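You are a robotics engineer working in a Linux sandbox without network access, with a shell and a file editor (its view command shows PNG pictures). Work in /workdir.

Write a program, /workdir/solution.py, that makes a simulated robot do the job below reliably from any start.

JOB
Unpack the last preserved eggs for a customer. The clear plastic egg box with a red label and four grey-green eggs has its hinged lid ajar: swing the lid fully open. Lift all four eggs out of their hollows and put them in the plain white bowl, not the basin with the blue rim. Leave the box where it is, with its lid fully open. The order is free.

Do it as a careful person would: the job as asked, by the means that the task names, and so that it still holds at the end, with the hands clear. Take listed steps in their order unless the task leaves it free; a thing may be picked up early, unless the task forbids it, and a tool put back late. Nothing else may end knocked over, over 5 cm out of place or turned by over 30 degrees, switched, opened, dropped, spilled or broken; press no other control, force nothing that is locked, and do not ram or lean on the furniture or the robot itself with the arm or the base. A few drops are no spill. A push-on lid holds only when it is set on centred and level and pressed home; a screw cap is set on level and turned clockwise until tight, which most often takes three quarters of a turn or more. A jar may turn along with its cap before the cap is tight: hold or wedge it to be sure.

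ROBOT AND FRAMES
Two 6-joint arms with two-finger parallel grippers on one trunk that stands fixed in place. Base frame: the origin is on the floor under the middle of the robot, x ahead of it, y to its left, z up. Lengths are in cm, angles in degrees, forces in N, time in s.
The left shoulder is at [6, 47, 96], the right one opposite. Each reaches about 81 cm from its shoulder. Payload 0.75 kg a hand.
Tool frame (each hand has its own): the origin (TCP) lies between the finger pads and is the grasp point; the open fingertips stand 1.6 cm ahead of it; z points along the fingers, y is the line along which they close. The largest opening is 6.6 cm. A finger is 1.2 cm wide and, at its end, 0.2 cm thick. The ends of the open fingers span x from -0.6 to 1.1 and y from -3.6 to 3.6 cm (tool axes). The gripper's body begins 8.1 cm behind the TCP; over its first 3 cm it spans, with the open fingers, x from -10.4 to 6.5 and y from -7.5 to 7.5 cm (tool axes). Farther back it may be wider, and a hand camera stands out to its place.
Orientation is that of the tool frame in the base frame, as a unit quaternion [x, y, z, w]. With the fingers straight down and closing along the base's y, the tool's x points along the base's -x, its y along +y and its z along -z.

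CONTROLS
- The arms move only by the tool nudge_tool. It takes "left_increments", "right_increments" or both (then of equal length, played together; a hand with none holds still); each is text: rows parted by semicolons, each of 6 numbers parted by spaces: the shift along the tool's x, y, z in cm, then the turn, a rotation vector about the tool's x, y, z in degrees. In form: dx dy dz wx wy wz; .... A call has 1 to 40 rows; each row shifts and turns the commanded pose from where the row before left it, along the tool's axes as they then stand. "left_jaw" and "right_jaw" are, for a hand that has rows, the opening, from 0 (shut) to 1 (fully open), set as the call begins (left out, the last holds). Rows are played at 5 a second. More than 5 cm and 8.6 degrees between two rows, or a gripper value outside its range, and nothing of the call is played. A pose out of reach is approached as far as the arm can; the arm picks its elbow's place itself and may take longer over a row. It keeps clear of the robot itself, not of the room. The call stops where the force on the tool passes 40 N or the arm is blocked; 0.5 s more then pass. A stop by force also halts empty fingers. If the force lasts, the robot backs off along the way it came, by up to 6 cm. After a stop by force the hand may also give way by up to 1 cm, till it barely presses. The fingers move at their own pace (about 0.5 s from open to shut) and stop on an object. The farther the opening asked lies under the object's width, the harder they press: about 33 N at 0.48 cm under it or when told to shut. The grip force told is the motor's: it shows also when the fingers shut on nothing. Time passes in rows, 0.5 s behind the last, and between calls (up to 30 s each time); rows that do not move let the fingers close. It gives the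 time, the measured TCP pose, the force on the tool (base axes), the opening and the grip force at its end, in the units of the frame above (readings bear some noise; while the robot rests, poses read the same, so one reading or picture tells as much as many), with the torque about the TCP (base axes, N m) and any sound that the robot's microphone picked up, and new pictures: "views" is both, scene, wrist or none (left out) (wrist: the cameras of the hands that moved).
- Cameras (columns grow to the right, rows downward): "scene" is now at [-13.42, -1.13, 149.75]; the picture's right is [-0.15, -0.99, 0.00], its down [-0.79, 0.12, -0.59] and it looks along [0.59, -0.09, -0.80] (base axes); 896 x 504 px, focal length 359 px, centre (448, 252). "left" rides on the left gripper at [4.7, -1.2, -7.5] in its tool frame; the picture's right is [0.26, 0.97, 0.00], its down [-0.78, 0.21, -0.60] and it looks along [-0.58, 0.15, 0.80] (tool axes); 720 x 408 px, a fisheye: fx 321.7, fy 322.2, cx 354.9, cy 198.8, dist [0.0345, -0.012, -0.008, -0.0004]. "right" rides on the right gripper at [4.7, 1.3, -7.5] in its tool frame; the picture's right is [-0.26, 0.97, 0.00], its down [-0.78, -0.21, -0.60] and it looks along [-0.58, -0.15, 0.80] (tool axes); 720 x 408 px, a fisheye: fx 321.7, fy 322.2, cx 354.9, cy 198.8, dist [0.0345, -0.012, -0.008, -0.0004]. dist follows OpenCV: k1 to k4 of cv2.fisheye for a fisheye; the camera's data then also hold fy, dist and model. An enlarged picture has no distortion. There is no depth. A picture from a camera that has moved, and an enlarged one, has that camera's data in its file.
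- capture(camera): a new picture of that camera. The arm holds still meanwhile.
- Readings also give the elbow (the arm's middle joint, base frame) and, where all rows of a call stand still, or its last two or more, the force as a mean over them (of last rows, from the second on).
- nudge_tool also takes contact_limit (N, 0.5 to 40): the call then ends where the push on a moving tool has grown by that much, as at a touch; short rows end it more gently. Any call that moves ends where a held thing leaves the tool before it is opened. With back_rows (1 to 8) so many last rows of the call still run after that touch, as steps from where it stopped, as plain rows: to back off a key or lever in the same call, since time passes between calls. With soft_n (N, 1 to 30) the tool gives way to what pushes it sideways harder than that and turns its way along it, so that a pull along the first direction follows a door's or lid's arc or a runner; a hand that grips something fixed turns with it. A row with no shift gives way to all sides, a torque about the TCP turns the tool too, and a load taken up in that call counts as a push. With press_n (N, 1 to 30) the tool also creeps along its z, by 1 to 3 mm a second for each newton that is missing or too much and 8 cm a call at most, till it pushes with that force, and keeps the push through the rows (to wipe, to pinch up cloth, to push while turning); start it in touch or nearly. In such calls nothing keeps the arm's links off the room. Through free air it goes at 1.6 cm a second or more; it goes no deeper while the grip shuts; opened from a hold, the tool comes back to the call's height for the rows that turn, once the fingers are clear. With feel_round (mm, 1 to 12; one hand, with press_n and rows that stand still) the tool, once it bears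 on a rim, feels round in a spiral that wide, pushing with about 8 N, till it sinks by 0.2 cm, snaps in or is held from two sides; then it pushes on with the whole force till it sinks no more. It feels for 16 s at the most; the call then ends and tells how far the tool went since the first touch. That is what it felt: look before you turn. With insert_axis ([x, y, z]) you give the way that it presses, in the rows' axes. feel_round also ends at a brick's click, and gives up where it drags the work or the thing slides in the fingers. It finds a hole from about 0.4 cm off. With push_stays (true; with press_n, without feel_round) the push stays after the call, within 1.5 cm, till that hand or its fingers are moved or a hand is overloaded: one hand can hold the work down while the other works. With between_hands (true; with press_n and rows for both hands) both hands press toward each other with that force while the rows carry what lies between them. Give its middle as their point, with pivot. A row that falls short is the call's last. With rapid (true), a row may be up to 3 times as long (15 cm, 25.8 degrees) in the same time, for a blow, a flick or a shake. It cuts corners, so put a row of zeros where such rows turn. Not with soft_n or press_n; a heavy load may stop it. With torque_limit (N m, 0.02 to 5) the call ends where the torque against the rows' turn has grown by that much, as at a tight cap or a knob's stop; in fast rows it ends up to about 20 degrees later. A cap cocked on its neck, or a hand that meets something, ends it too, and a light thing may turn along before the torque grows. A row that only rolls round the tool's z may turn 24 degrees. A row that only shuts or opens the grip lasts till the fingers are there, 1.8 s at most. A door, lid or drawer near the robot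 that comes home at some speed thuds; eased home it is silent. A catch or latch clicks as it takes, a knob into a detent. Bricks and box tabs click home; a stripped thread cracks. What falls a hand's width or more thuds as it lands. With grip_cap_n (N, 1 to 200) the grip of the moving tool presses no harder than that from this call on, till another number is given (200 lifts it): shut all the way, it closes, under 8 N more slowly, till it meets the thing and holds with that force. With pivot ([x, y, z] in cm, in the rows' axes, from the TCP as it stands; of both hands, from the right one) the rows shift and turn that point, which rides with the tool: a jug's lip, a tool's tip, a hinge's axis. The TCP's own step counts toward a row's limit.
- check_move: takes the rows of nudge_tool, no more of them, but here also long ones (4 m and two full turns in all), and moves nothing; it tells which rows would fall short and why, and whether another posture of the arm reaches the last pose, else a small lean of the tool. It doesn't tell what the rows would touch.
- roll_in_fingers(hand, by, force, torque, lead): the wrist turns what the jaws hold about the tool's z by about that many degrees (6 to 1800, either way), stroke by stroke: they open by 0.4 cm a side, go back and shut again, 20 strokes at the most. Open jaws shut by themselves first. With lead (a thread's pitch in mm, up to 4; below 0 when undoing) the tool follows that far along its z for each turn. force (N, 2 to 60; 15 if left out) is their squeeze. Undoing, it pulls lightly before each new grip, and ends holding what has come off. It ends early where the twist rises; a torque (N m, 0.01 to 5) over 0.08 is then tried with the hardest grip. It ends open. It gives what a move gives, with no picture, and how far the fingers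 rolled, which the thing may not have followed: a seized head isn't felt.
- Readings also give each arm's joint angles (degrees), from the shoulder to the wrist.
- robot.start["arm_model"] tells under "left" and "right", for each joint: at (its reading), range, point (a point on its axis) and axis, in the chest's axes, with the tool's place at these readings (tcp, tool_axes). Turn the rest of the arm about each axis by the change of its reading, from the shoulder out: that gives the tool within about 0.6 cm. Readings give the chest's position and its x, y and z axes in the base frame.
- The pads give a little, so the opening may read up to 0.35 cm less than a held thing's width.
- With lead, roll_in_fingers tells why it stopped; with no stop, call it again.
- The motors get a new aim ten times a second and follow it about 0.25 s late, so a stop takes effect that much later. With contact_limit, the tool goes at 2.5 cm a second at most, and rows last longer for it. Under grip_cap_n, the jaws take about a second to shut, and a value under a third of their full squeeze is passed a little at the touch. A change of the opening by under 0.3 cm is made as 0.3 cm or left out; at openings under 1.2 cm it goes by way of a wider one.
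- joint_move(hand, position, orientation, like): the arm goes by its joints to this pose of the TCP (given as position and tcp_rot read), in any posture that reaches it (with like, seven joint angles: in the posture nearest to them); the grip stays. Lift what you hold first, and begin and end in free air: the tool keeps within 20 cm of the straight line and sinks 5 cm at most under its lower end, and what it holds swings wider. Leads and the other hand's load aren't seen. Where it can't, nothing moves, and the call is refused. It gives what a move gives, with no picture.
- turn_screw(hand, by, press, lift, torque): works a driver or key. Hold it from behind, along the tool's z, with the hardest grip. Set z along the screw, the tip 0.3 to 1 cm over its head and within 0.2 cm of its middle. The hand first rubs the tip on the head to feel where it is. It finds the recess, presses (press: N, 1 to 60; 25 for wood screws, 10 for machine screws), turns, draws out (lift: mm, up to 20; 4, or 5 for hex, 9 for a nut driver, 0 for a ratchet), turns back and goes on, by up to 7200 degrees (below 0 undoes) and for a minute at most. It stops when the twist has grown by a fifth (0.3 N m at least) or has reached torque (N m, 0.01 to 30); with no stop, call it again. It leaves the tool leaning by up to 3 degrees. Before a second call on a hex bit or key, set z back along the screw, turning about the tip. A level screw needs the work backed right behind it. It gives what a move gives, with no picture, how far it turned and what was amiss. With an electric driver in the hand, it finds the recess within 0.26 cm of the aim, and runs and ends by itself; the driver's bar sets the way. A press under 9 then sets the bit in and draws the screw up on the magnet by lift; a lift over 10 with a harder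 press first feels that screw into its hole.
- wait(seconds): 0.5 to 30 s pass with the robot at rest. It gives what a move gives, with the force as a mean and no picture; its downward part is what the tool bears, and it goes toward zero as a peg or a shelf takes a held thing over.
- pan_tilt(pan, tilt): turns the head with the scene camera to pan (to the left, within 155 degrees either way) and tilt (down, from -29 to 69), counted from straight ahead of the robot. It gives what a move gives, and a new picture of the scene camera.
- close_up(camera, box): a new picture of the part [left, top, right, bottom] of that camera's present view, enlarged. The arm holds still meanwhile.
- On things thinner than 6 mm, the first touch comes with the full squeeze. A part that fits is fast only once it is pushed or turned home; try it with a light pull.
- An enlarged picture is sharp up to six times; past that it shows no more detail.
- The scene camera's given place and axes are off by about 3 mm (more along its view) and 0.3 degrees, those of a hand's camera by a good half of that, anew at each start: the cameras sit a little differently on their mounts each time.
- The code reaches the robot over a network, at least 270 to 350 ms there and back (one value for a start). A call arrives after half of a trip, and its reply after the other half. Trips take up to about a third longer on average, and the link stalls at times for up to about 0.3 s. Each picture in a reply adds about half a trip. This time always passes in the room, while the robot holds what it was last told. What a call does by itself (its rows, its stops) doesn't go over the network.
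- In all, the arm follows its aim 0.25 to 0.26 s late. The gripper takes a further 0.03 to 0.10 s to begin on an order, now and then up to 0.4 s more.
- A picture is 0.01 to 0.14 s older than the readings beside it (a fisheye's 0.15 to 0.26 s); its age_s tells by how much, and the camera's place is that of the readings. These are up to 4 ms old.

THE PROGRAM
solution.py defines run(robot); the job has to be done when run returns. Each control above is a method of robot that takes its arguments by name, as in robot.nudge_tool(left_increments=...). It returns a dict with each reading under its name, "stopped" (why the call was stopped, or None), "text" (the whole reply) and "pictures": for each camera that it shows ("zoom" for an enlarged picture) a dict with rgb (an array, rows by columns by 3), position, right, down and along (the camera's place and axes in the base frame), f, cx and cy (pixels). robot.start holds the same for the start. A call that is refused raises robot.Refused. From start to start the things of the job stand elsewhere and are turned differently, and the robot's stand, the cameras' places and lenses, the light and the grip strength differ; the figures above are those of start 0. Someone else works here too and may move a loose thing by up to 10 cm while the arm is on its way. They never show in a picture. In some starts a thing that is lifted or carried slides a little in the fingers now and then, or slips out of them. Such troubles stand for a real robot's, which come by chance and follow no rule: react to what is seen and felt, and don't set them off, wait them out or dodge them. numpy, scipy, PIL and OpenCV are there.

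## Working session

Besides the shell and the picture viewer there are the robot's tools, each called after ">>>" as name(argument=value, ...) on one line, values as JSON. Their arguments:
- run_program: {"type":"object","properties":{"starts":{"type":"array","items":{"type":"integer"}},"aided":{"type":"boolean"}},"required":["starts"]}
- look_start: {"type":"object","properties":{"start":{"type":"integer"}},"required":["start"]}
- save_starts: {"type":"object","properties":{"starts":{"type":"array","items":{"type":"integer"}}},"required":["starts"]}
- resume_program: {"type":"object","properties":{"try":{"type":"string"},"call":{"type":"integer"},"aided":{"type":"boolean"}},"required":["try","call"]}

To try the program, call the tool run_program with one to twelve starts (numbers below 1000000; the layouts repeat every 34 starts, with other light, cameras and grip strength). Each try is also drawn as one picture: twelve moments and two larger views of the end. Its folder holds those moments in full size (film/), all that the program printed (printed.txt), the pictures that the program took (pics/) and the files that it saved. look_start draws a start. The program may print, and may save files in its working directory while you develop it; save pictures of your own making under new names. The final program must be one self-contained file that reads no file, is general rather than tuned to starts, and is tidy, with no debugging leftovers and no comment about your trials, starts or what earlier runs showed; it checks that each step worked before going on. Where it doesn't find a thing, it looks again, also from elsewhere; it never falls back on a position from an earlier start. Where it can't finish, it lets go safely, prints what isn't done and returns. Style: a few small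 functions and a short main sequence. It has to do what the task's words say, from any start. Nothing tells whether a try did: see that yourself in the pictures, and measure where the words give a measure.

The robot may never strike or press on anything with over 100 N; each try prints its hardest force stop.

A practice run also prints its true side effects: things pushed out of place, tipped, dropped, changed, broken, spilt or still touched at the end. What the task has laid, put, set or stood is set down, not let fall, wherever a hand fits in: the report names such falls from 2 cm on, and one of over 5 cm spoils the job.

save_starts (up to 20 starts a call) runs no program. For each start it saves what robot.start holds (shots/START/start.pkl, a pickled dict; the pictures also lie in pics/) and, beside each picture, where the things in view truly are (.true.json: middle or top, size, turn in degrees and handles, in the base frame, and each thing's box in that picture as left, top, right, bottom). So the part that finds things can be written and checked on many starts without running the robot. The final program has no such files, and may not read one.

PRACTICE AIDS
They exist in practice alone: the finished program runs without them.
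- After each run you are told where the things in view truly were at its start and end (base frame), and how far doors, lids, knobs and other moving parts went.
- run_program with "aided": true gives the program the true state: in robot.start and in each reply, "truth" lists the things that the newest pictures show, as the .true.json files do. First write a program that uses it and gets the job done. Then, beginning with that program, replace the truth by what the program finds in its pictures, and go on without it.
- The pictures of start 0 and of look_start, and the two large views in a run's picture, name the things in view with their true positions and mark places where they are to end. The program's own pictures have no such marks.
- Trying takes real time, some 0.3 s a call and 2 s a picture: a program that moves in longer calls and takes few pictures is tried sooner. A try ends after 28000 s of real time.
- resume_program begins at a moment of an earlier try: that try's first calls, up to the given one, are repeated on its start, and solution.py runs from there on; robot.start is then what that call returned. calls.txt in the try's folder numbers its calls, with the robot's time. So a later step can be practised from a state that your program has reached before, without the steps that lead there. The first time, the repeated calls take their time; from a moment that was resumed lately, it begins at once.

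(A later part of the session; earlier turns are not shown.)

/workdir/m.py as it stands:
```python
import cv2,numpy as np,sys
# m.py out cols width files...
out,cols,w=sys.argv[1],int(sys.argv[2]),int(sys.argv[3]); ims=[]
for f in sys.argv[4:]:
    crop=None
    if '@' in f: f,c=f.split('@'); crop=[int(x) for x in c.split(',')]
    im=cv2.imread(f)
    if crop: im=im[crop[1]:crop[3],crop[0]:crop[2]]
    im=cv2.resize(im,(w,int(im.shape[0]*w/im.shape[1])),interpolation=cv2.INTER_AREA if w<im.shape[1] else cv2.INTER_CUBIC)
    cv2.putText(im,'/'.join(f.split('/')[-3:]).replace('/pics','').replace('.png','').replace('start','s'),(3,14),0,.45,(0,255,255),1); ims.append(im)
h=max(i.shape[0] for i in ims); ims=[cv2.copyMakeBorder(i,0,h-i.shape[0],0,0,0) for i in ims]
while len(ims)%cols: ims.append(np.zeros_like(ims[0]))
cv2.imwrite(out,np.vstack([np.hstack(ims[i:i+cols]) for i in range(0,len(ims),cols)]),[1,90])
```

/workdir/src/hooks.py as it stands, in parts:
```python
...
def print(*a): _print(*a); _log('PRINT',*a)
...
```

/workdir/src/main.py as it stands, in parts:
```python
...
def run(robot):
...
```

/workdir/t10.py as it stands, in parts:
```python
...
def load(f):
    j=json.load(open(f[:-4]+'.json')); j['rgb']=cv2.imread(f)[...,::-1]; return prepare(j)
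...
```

View /tmp/final_zoom.png

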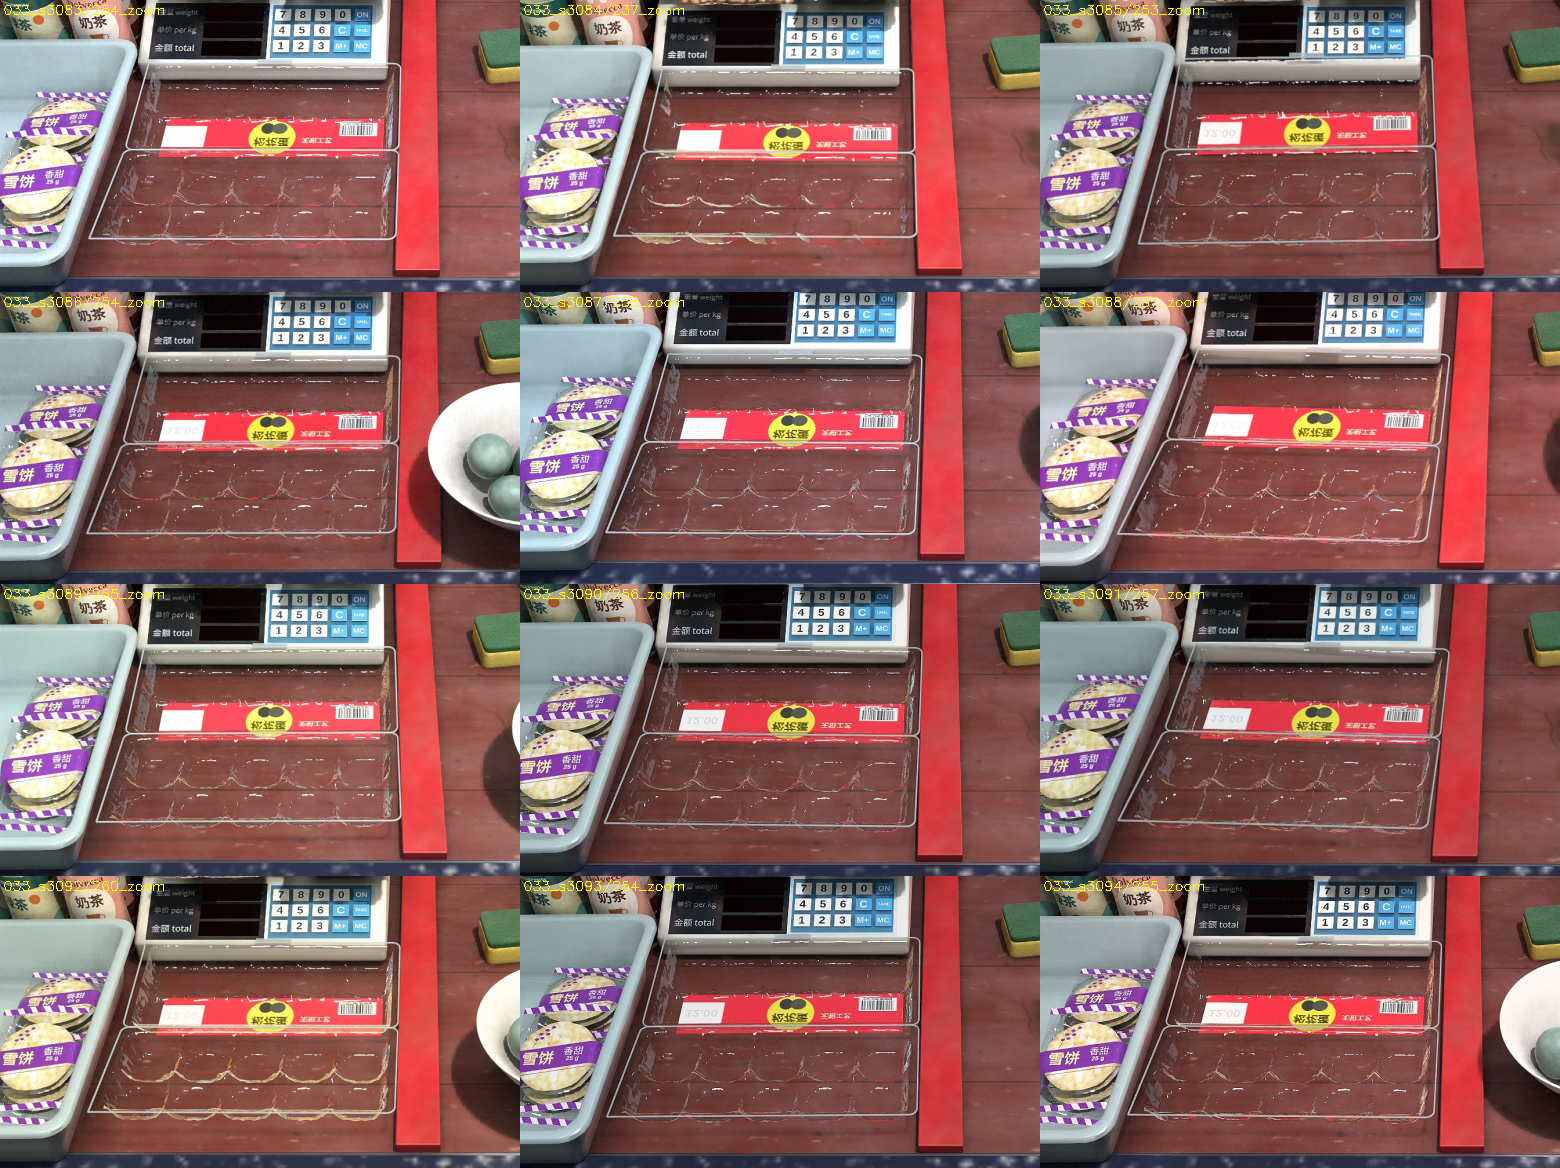

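```bash
cd /workdir && python - <<'E'
import json,glob,subprocess
fs=[]
for f in sorted(glob.glob('runs/033_start3087/pics/*_right.json')):
    d=json.load(open(f))
    p=d['position']
    if p[1]<-10 and d['along'][1]<0.4 and p[1]>-35:
        print(f.split('/')[-1],[round(x,1) for x in p]); fs.append(f[:-5]+'.png')
subprocess.run(['python','m.py','/tmp/r3087.png','3','520',*fs])
E
```

```text
066_right.json [38.3, -17.4, 109.5]
069_right.json [42.4, -18.5, 106.7]
079_right.json [38.7, -18.4, 109.7]
128_right.json [38.3, -17.6, 109.6]
130_right.json [40.9, -18.8, 107.4]
139_right.json [38.4, -18.7, 109.8]
185_right.json [38.4, -17.6, 109.7]
187_right.json [47.3, -11.6, 107.3]
196_right.json [38.5, -18.7, 110.5]
242_right.json [37.8, -17.5, 109.7]
244_right.json [49.2, -19.6, 106.9]
254_right.json [37.8, -19.0, 109.7]
```

View /tmp/r3087.png

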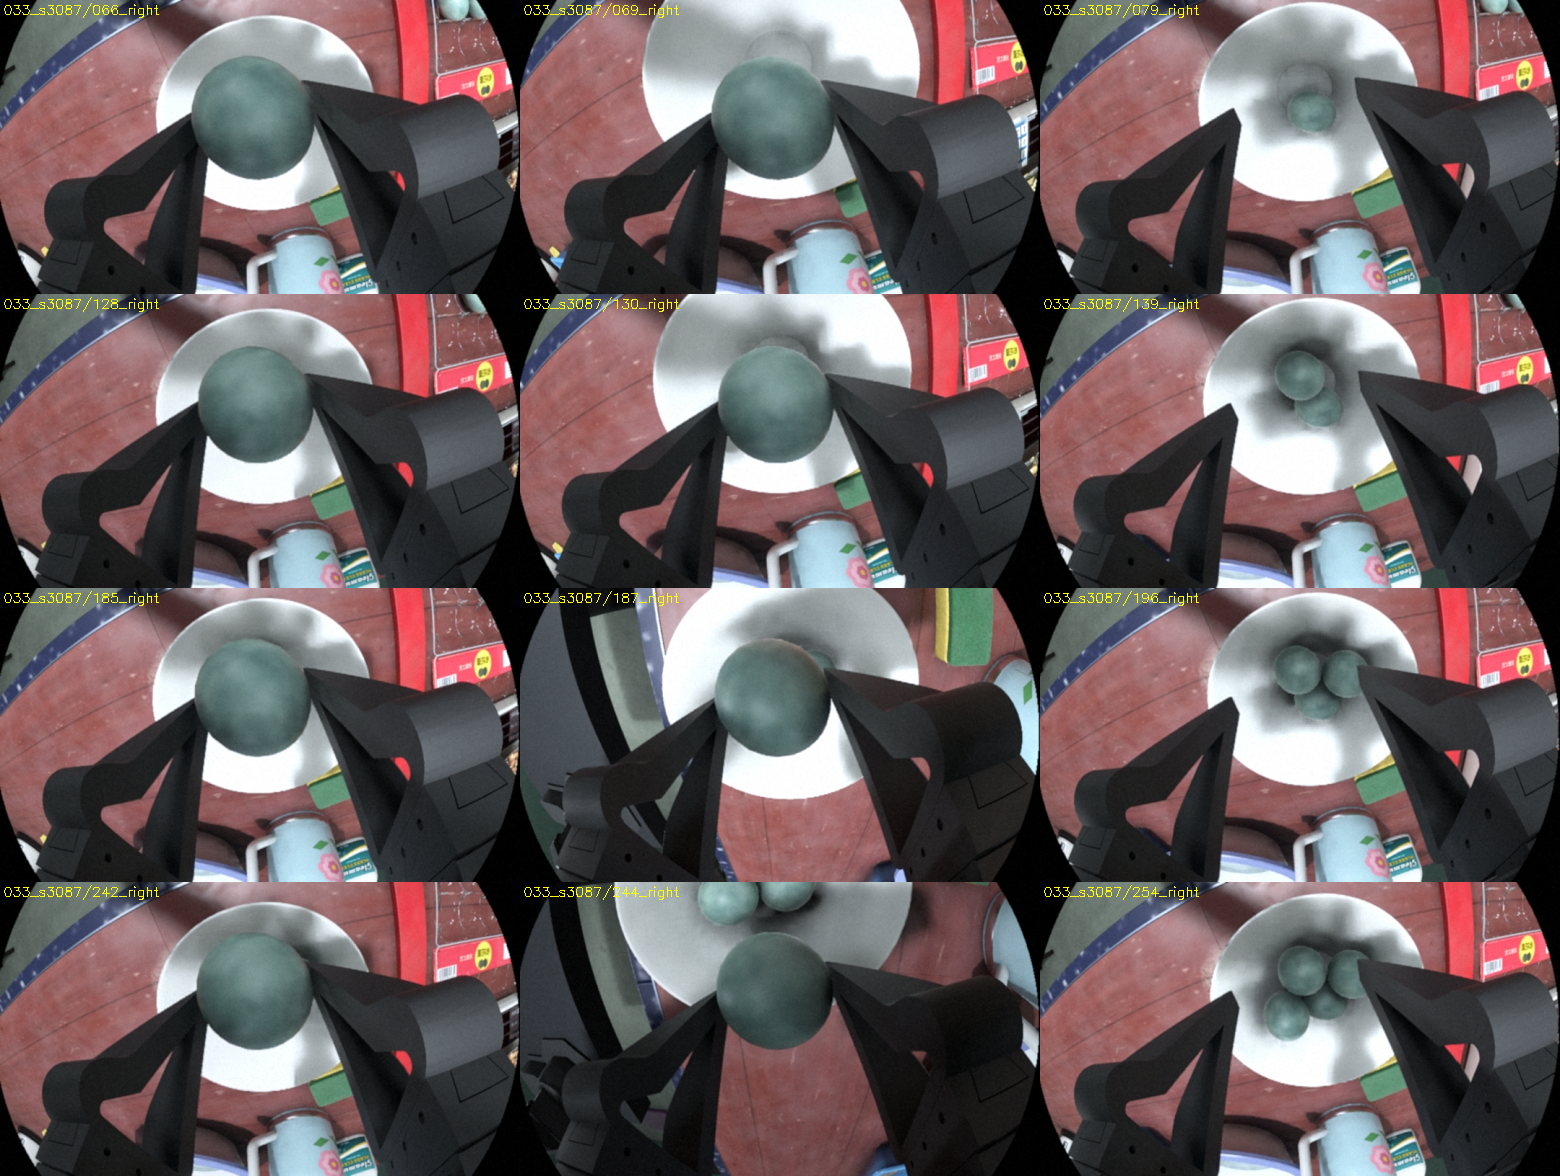

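View /tmp/final_right.png

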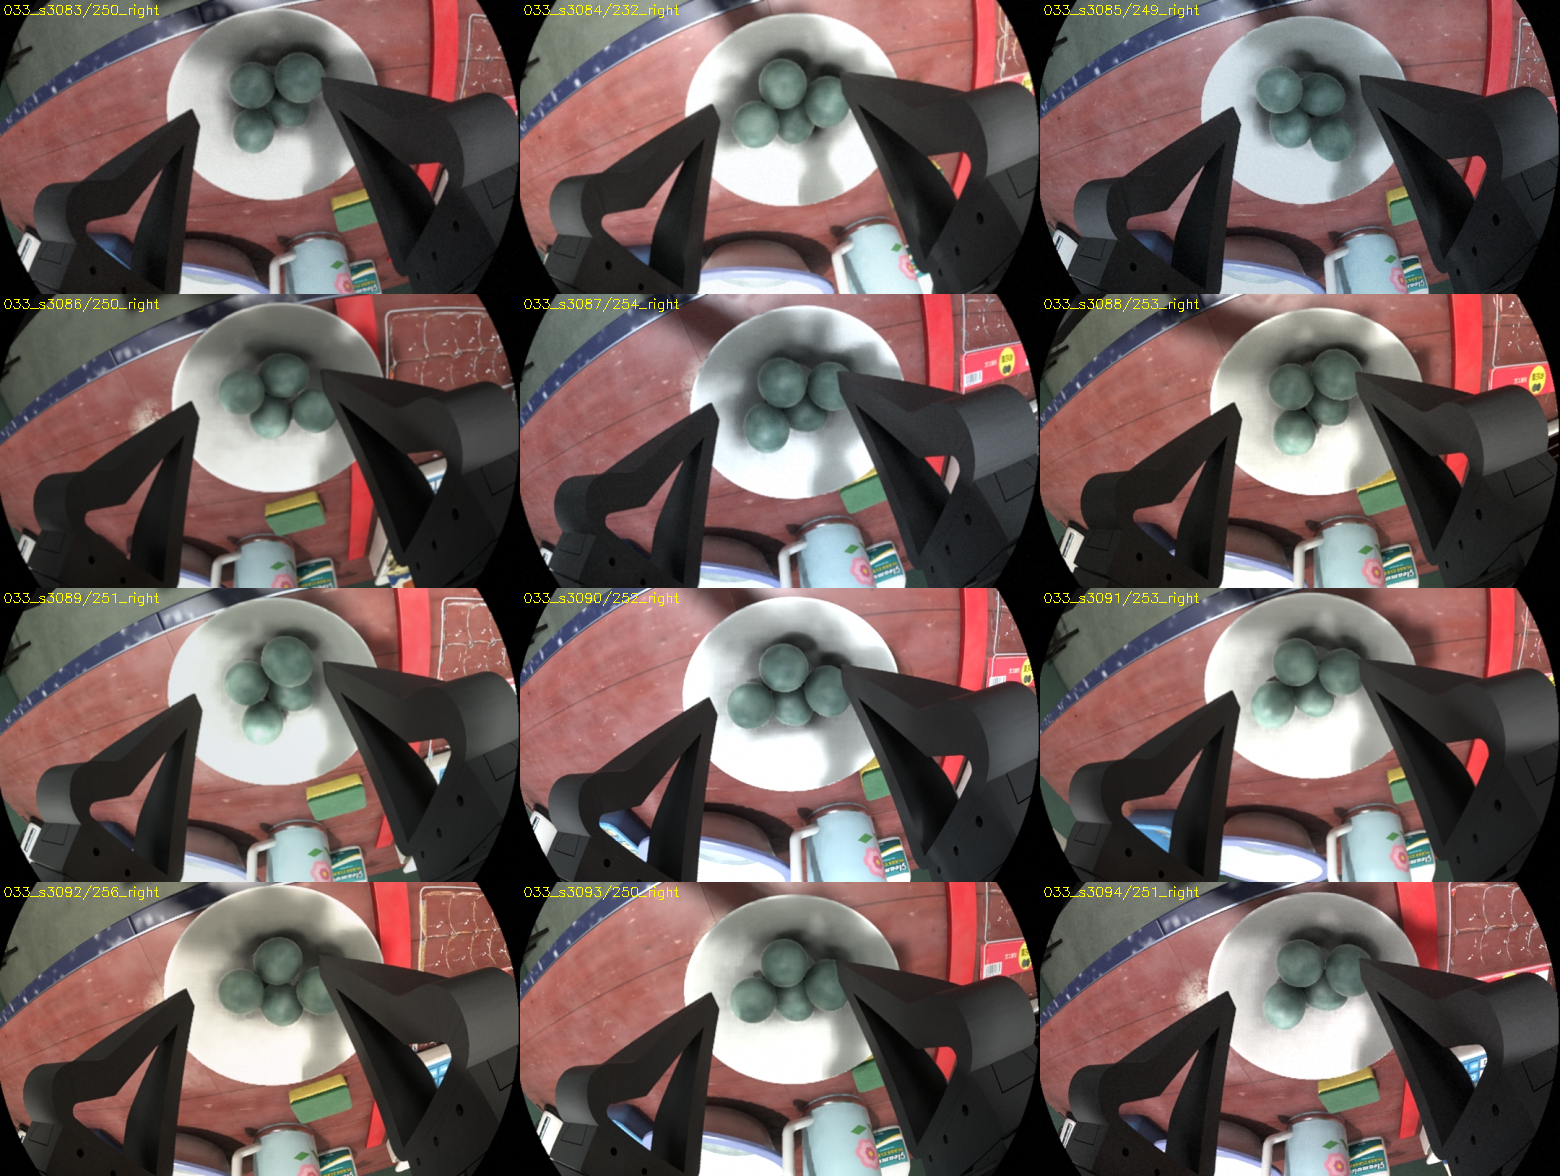

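```bash
cd /workdir && cmp solution.py runs/033_start3094/solution.py && cmp solution.py runs/032_start3071/solution.py && echo "solution.py is the file that ran in all 24 tries"; grep -nE "open\(|truth|pickle|imwrite|\.save\(" solution.py
```

```text
solution.py is the file that ran in all 24 tries
```

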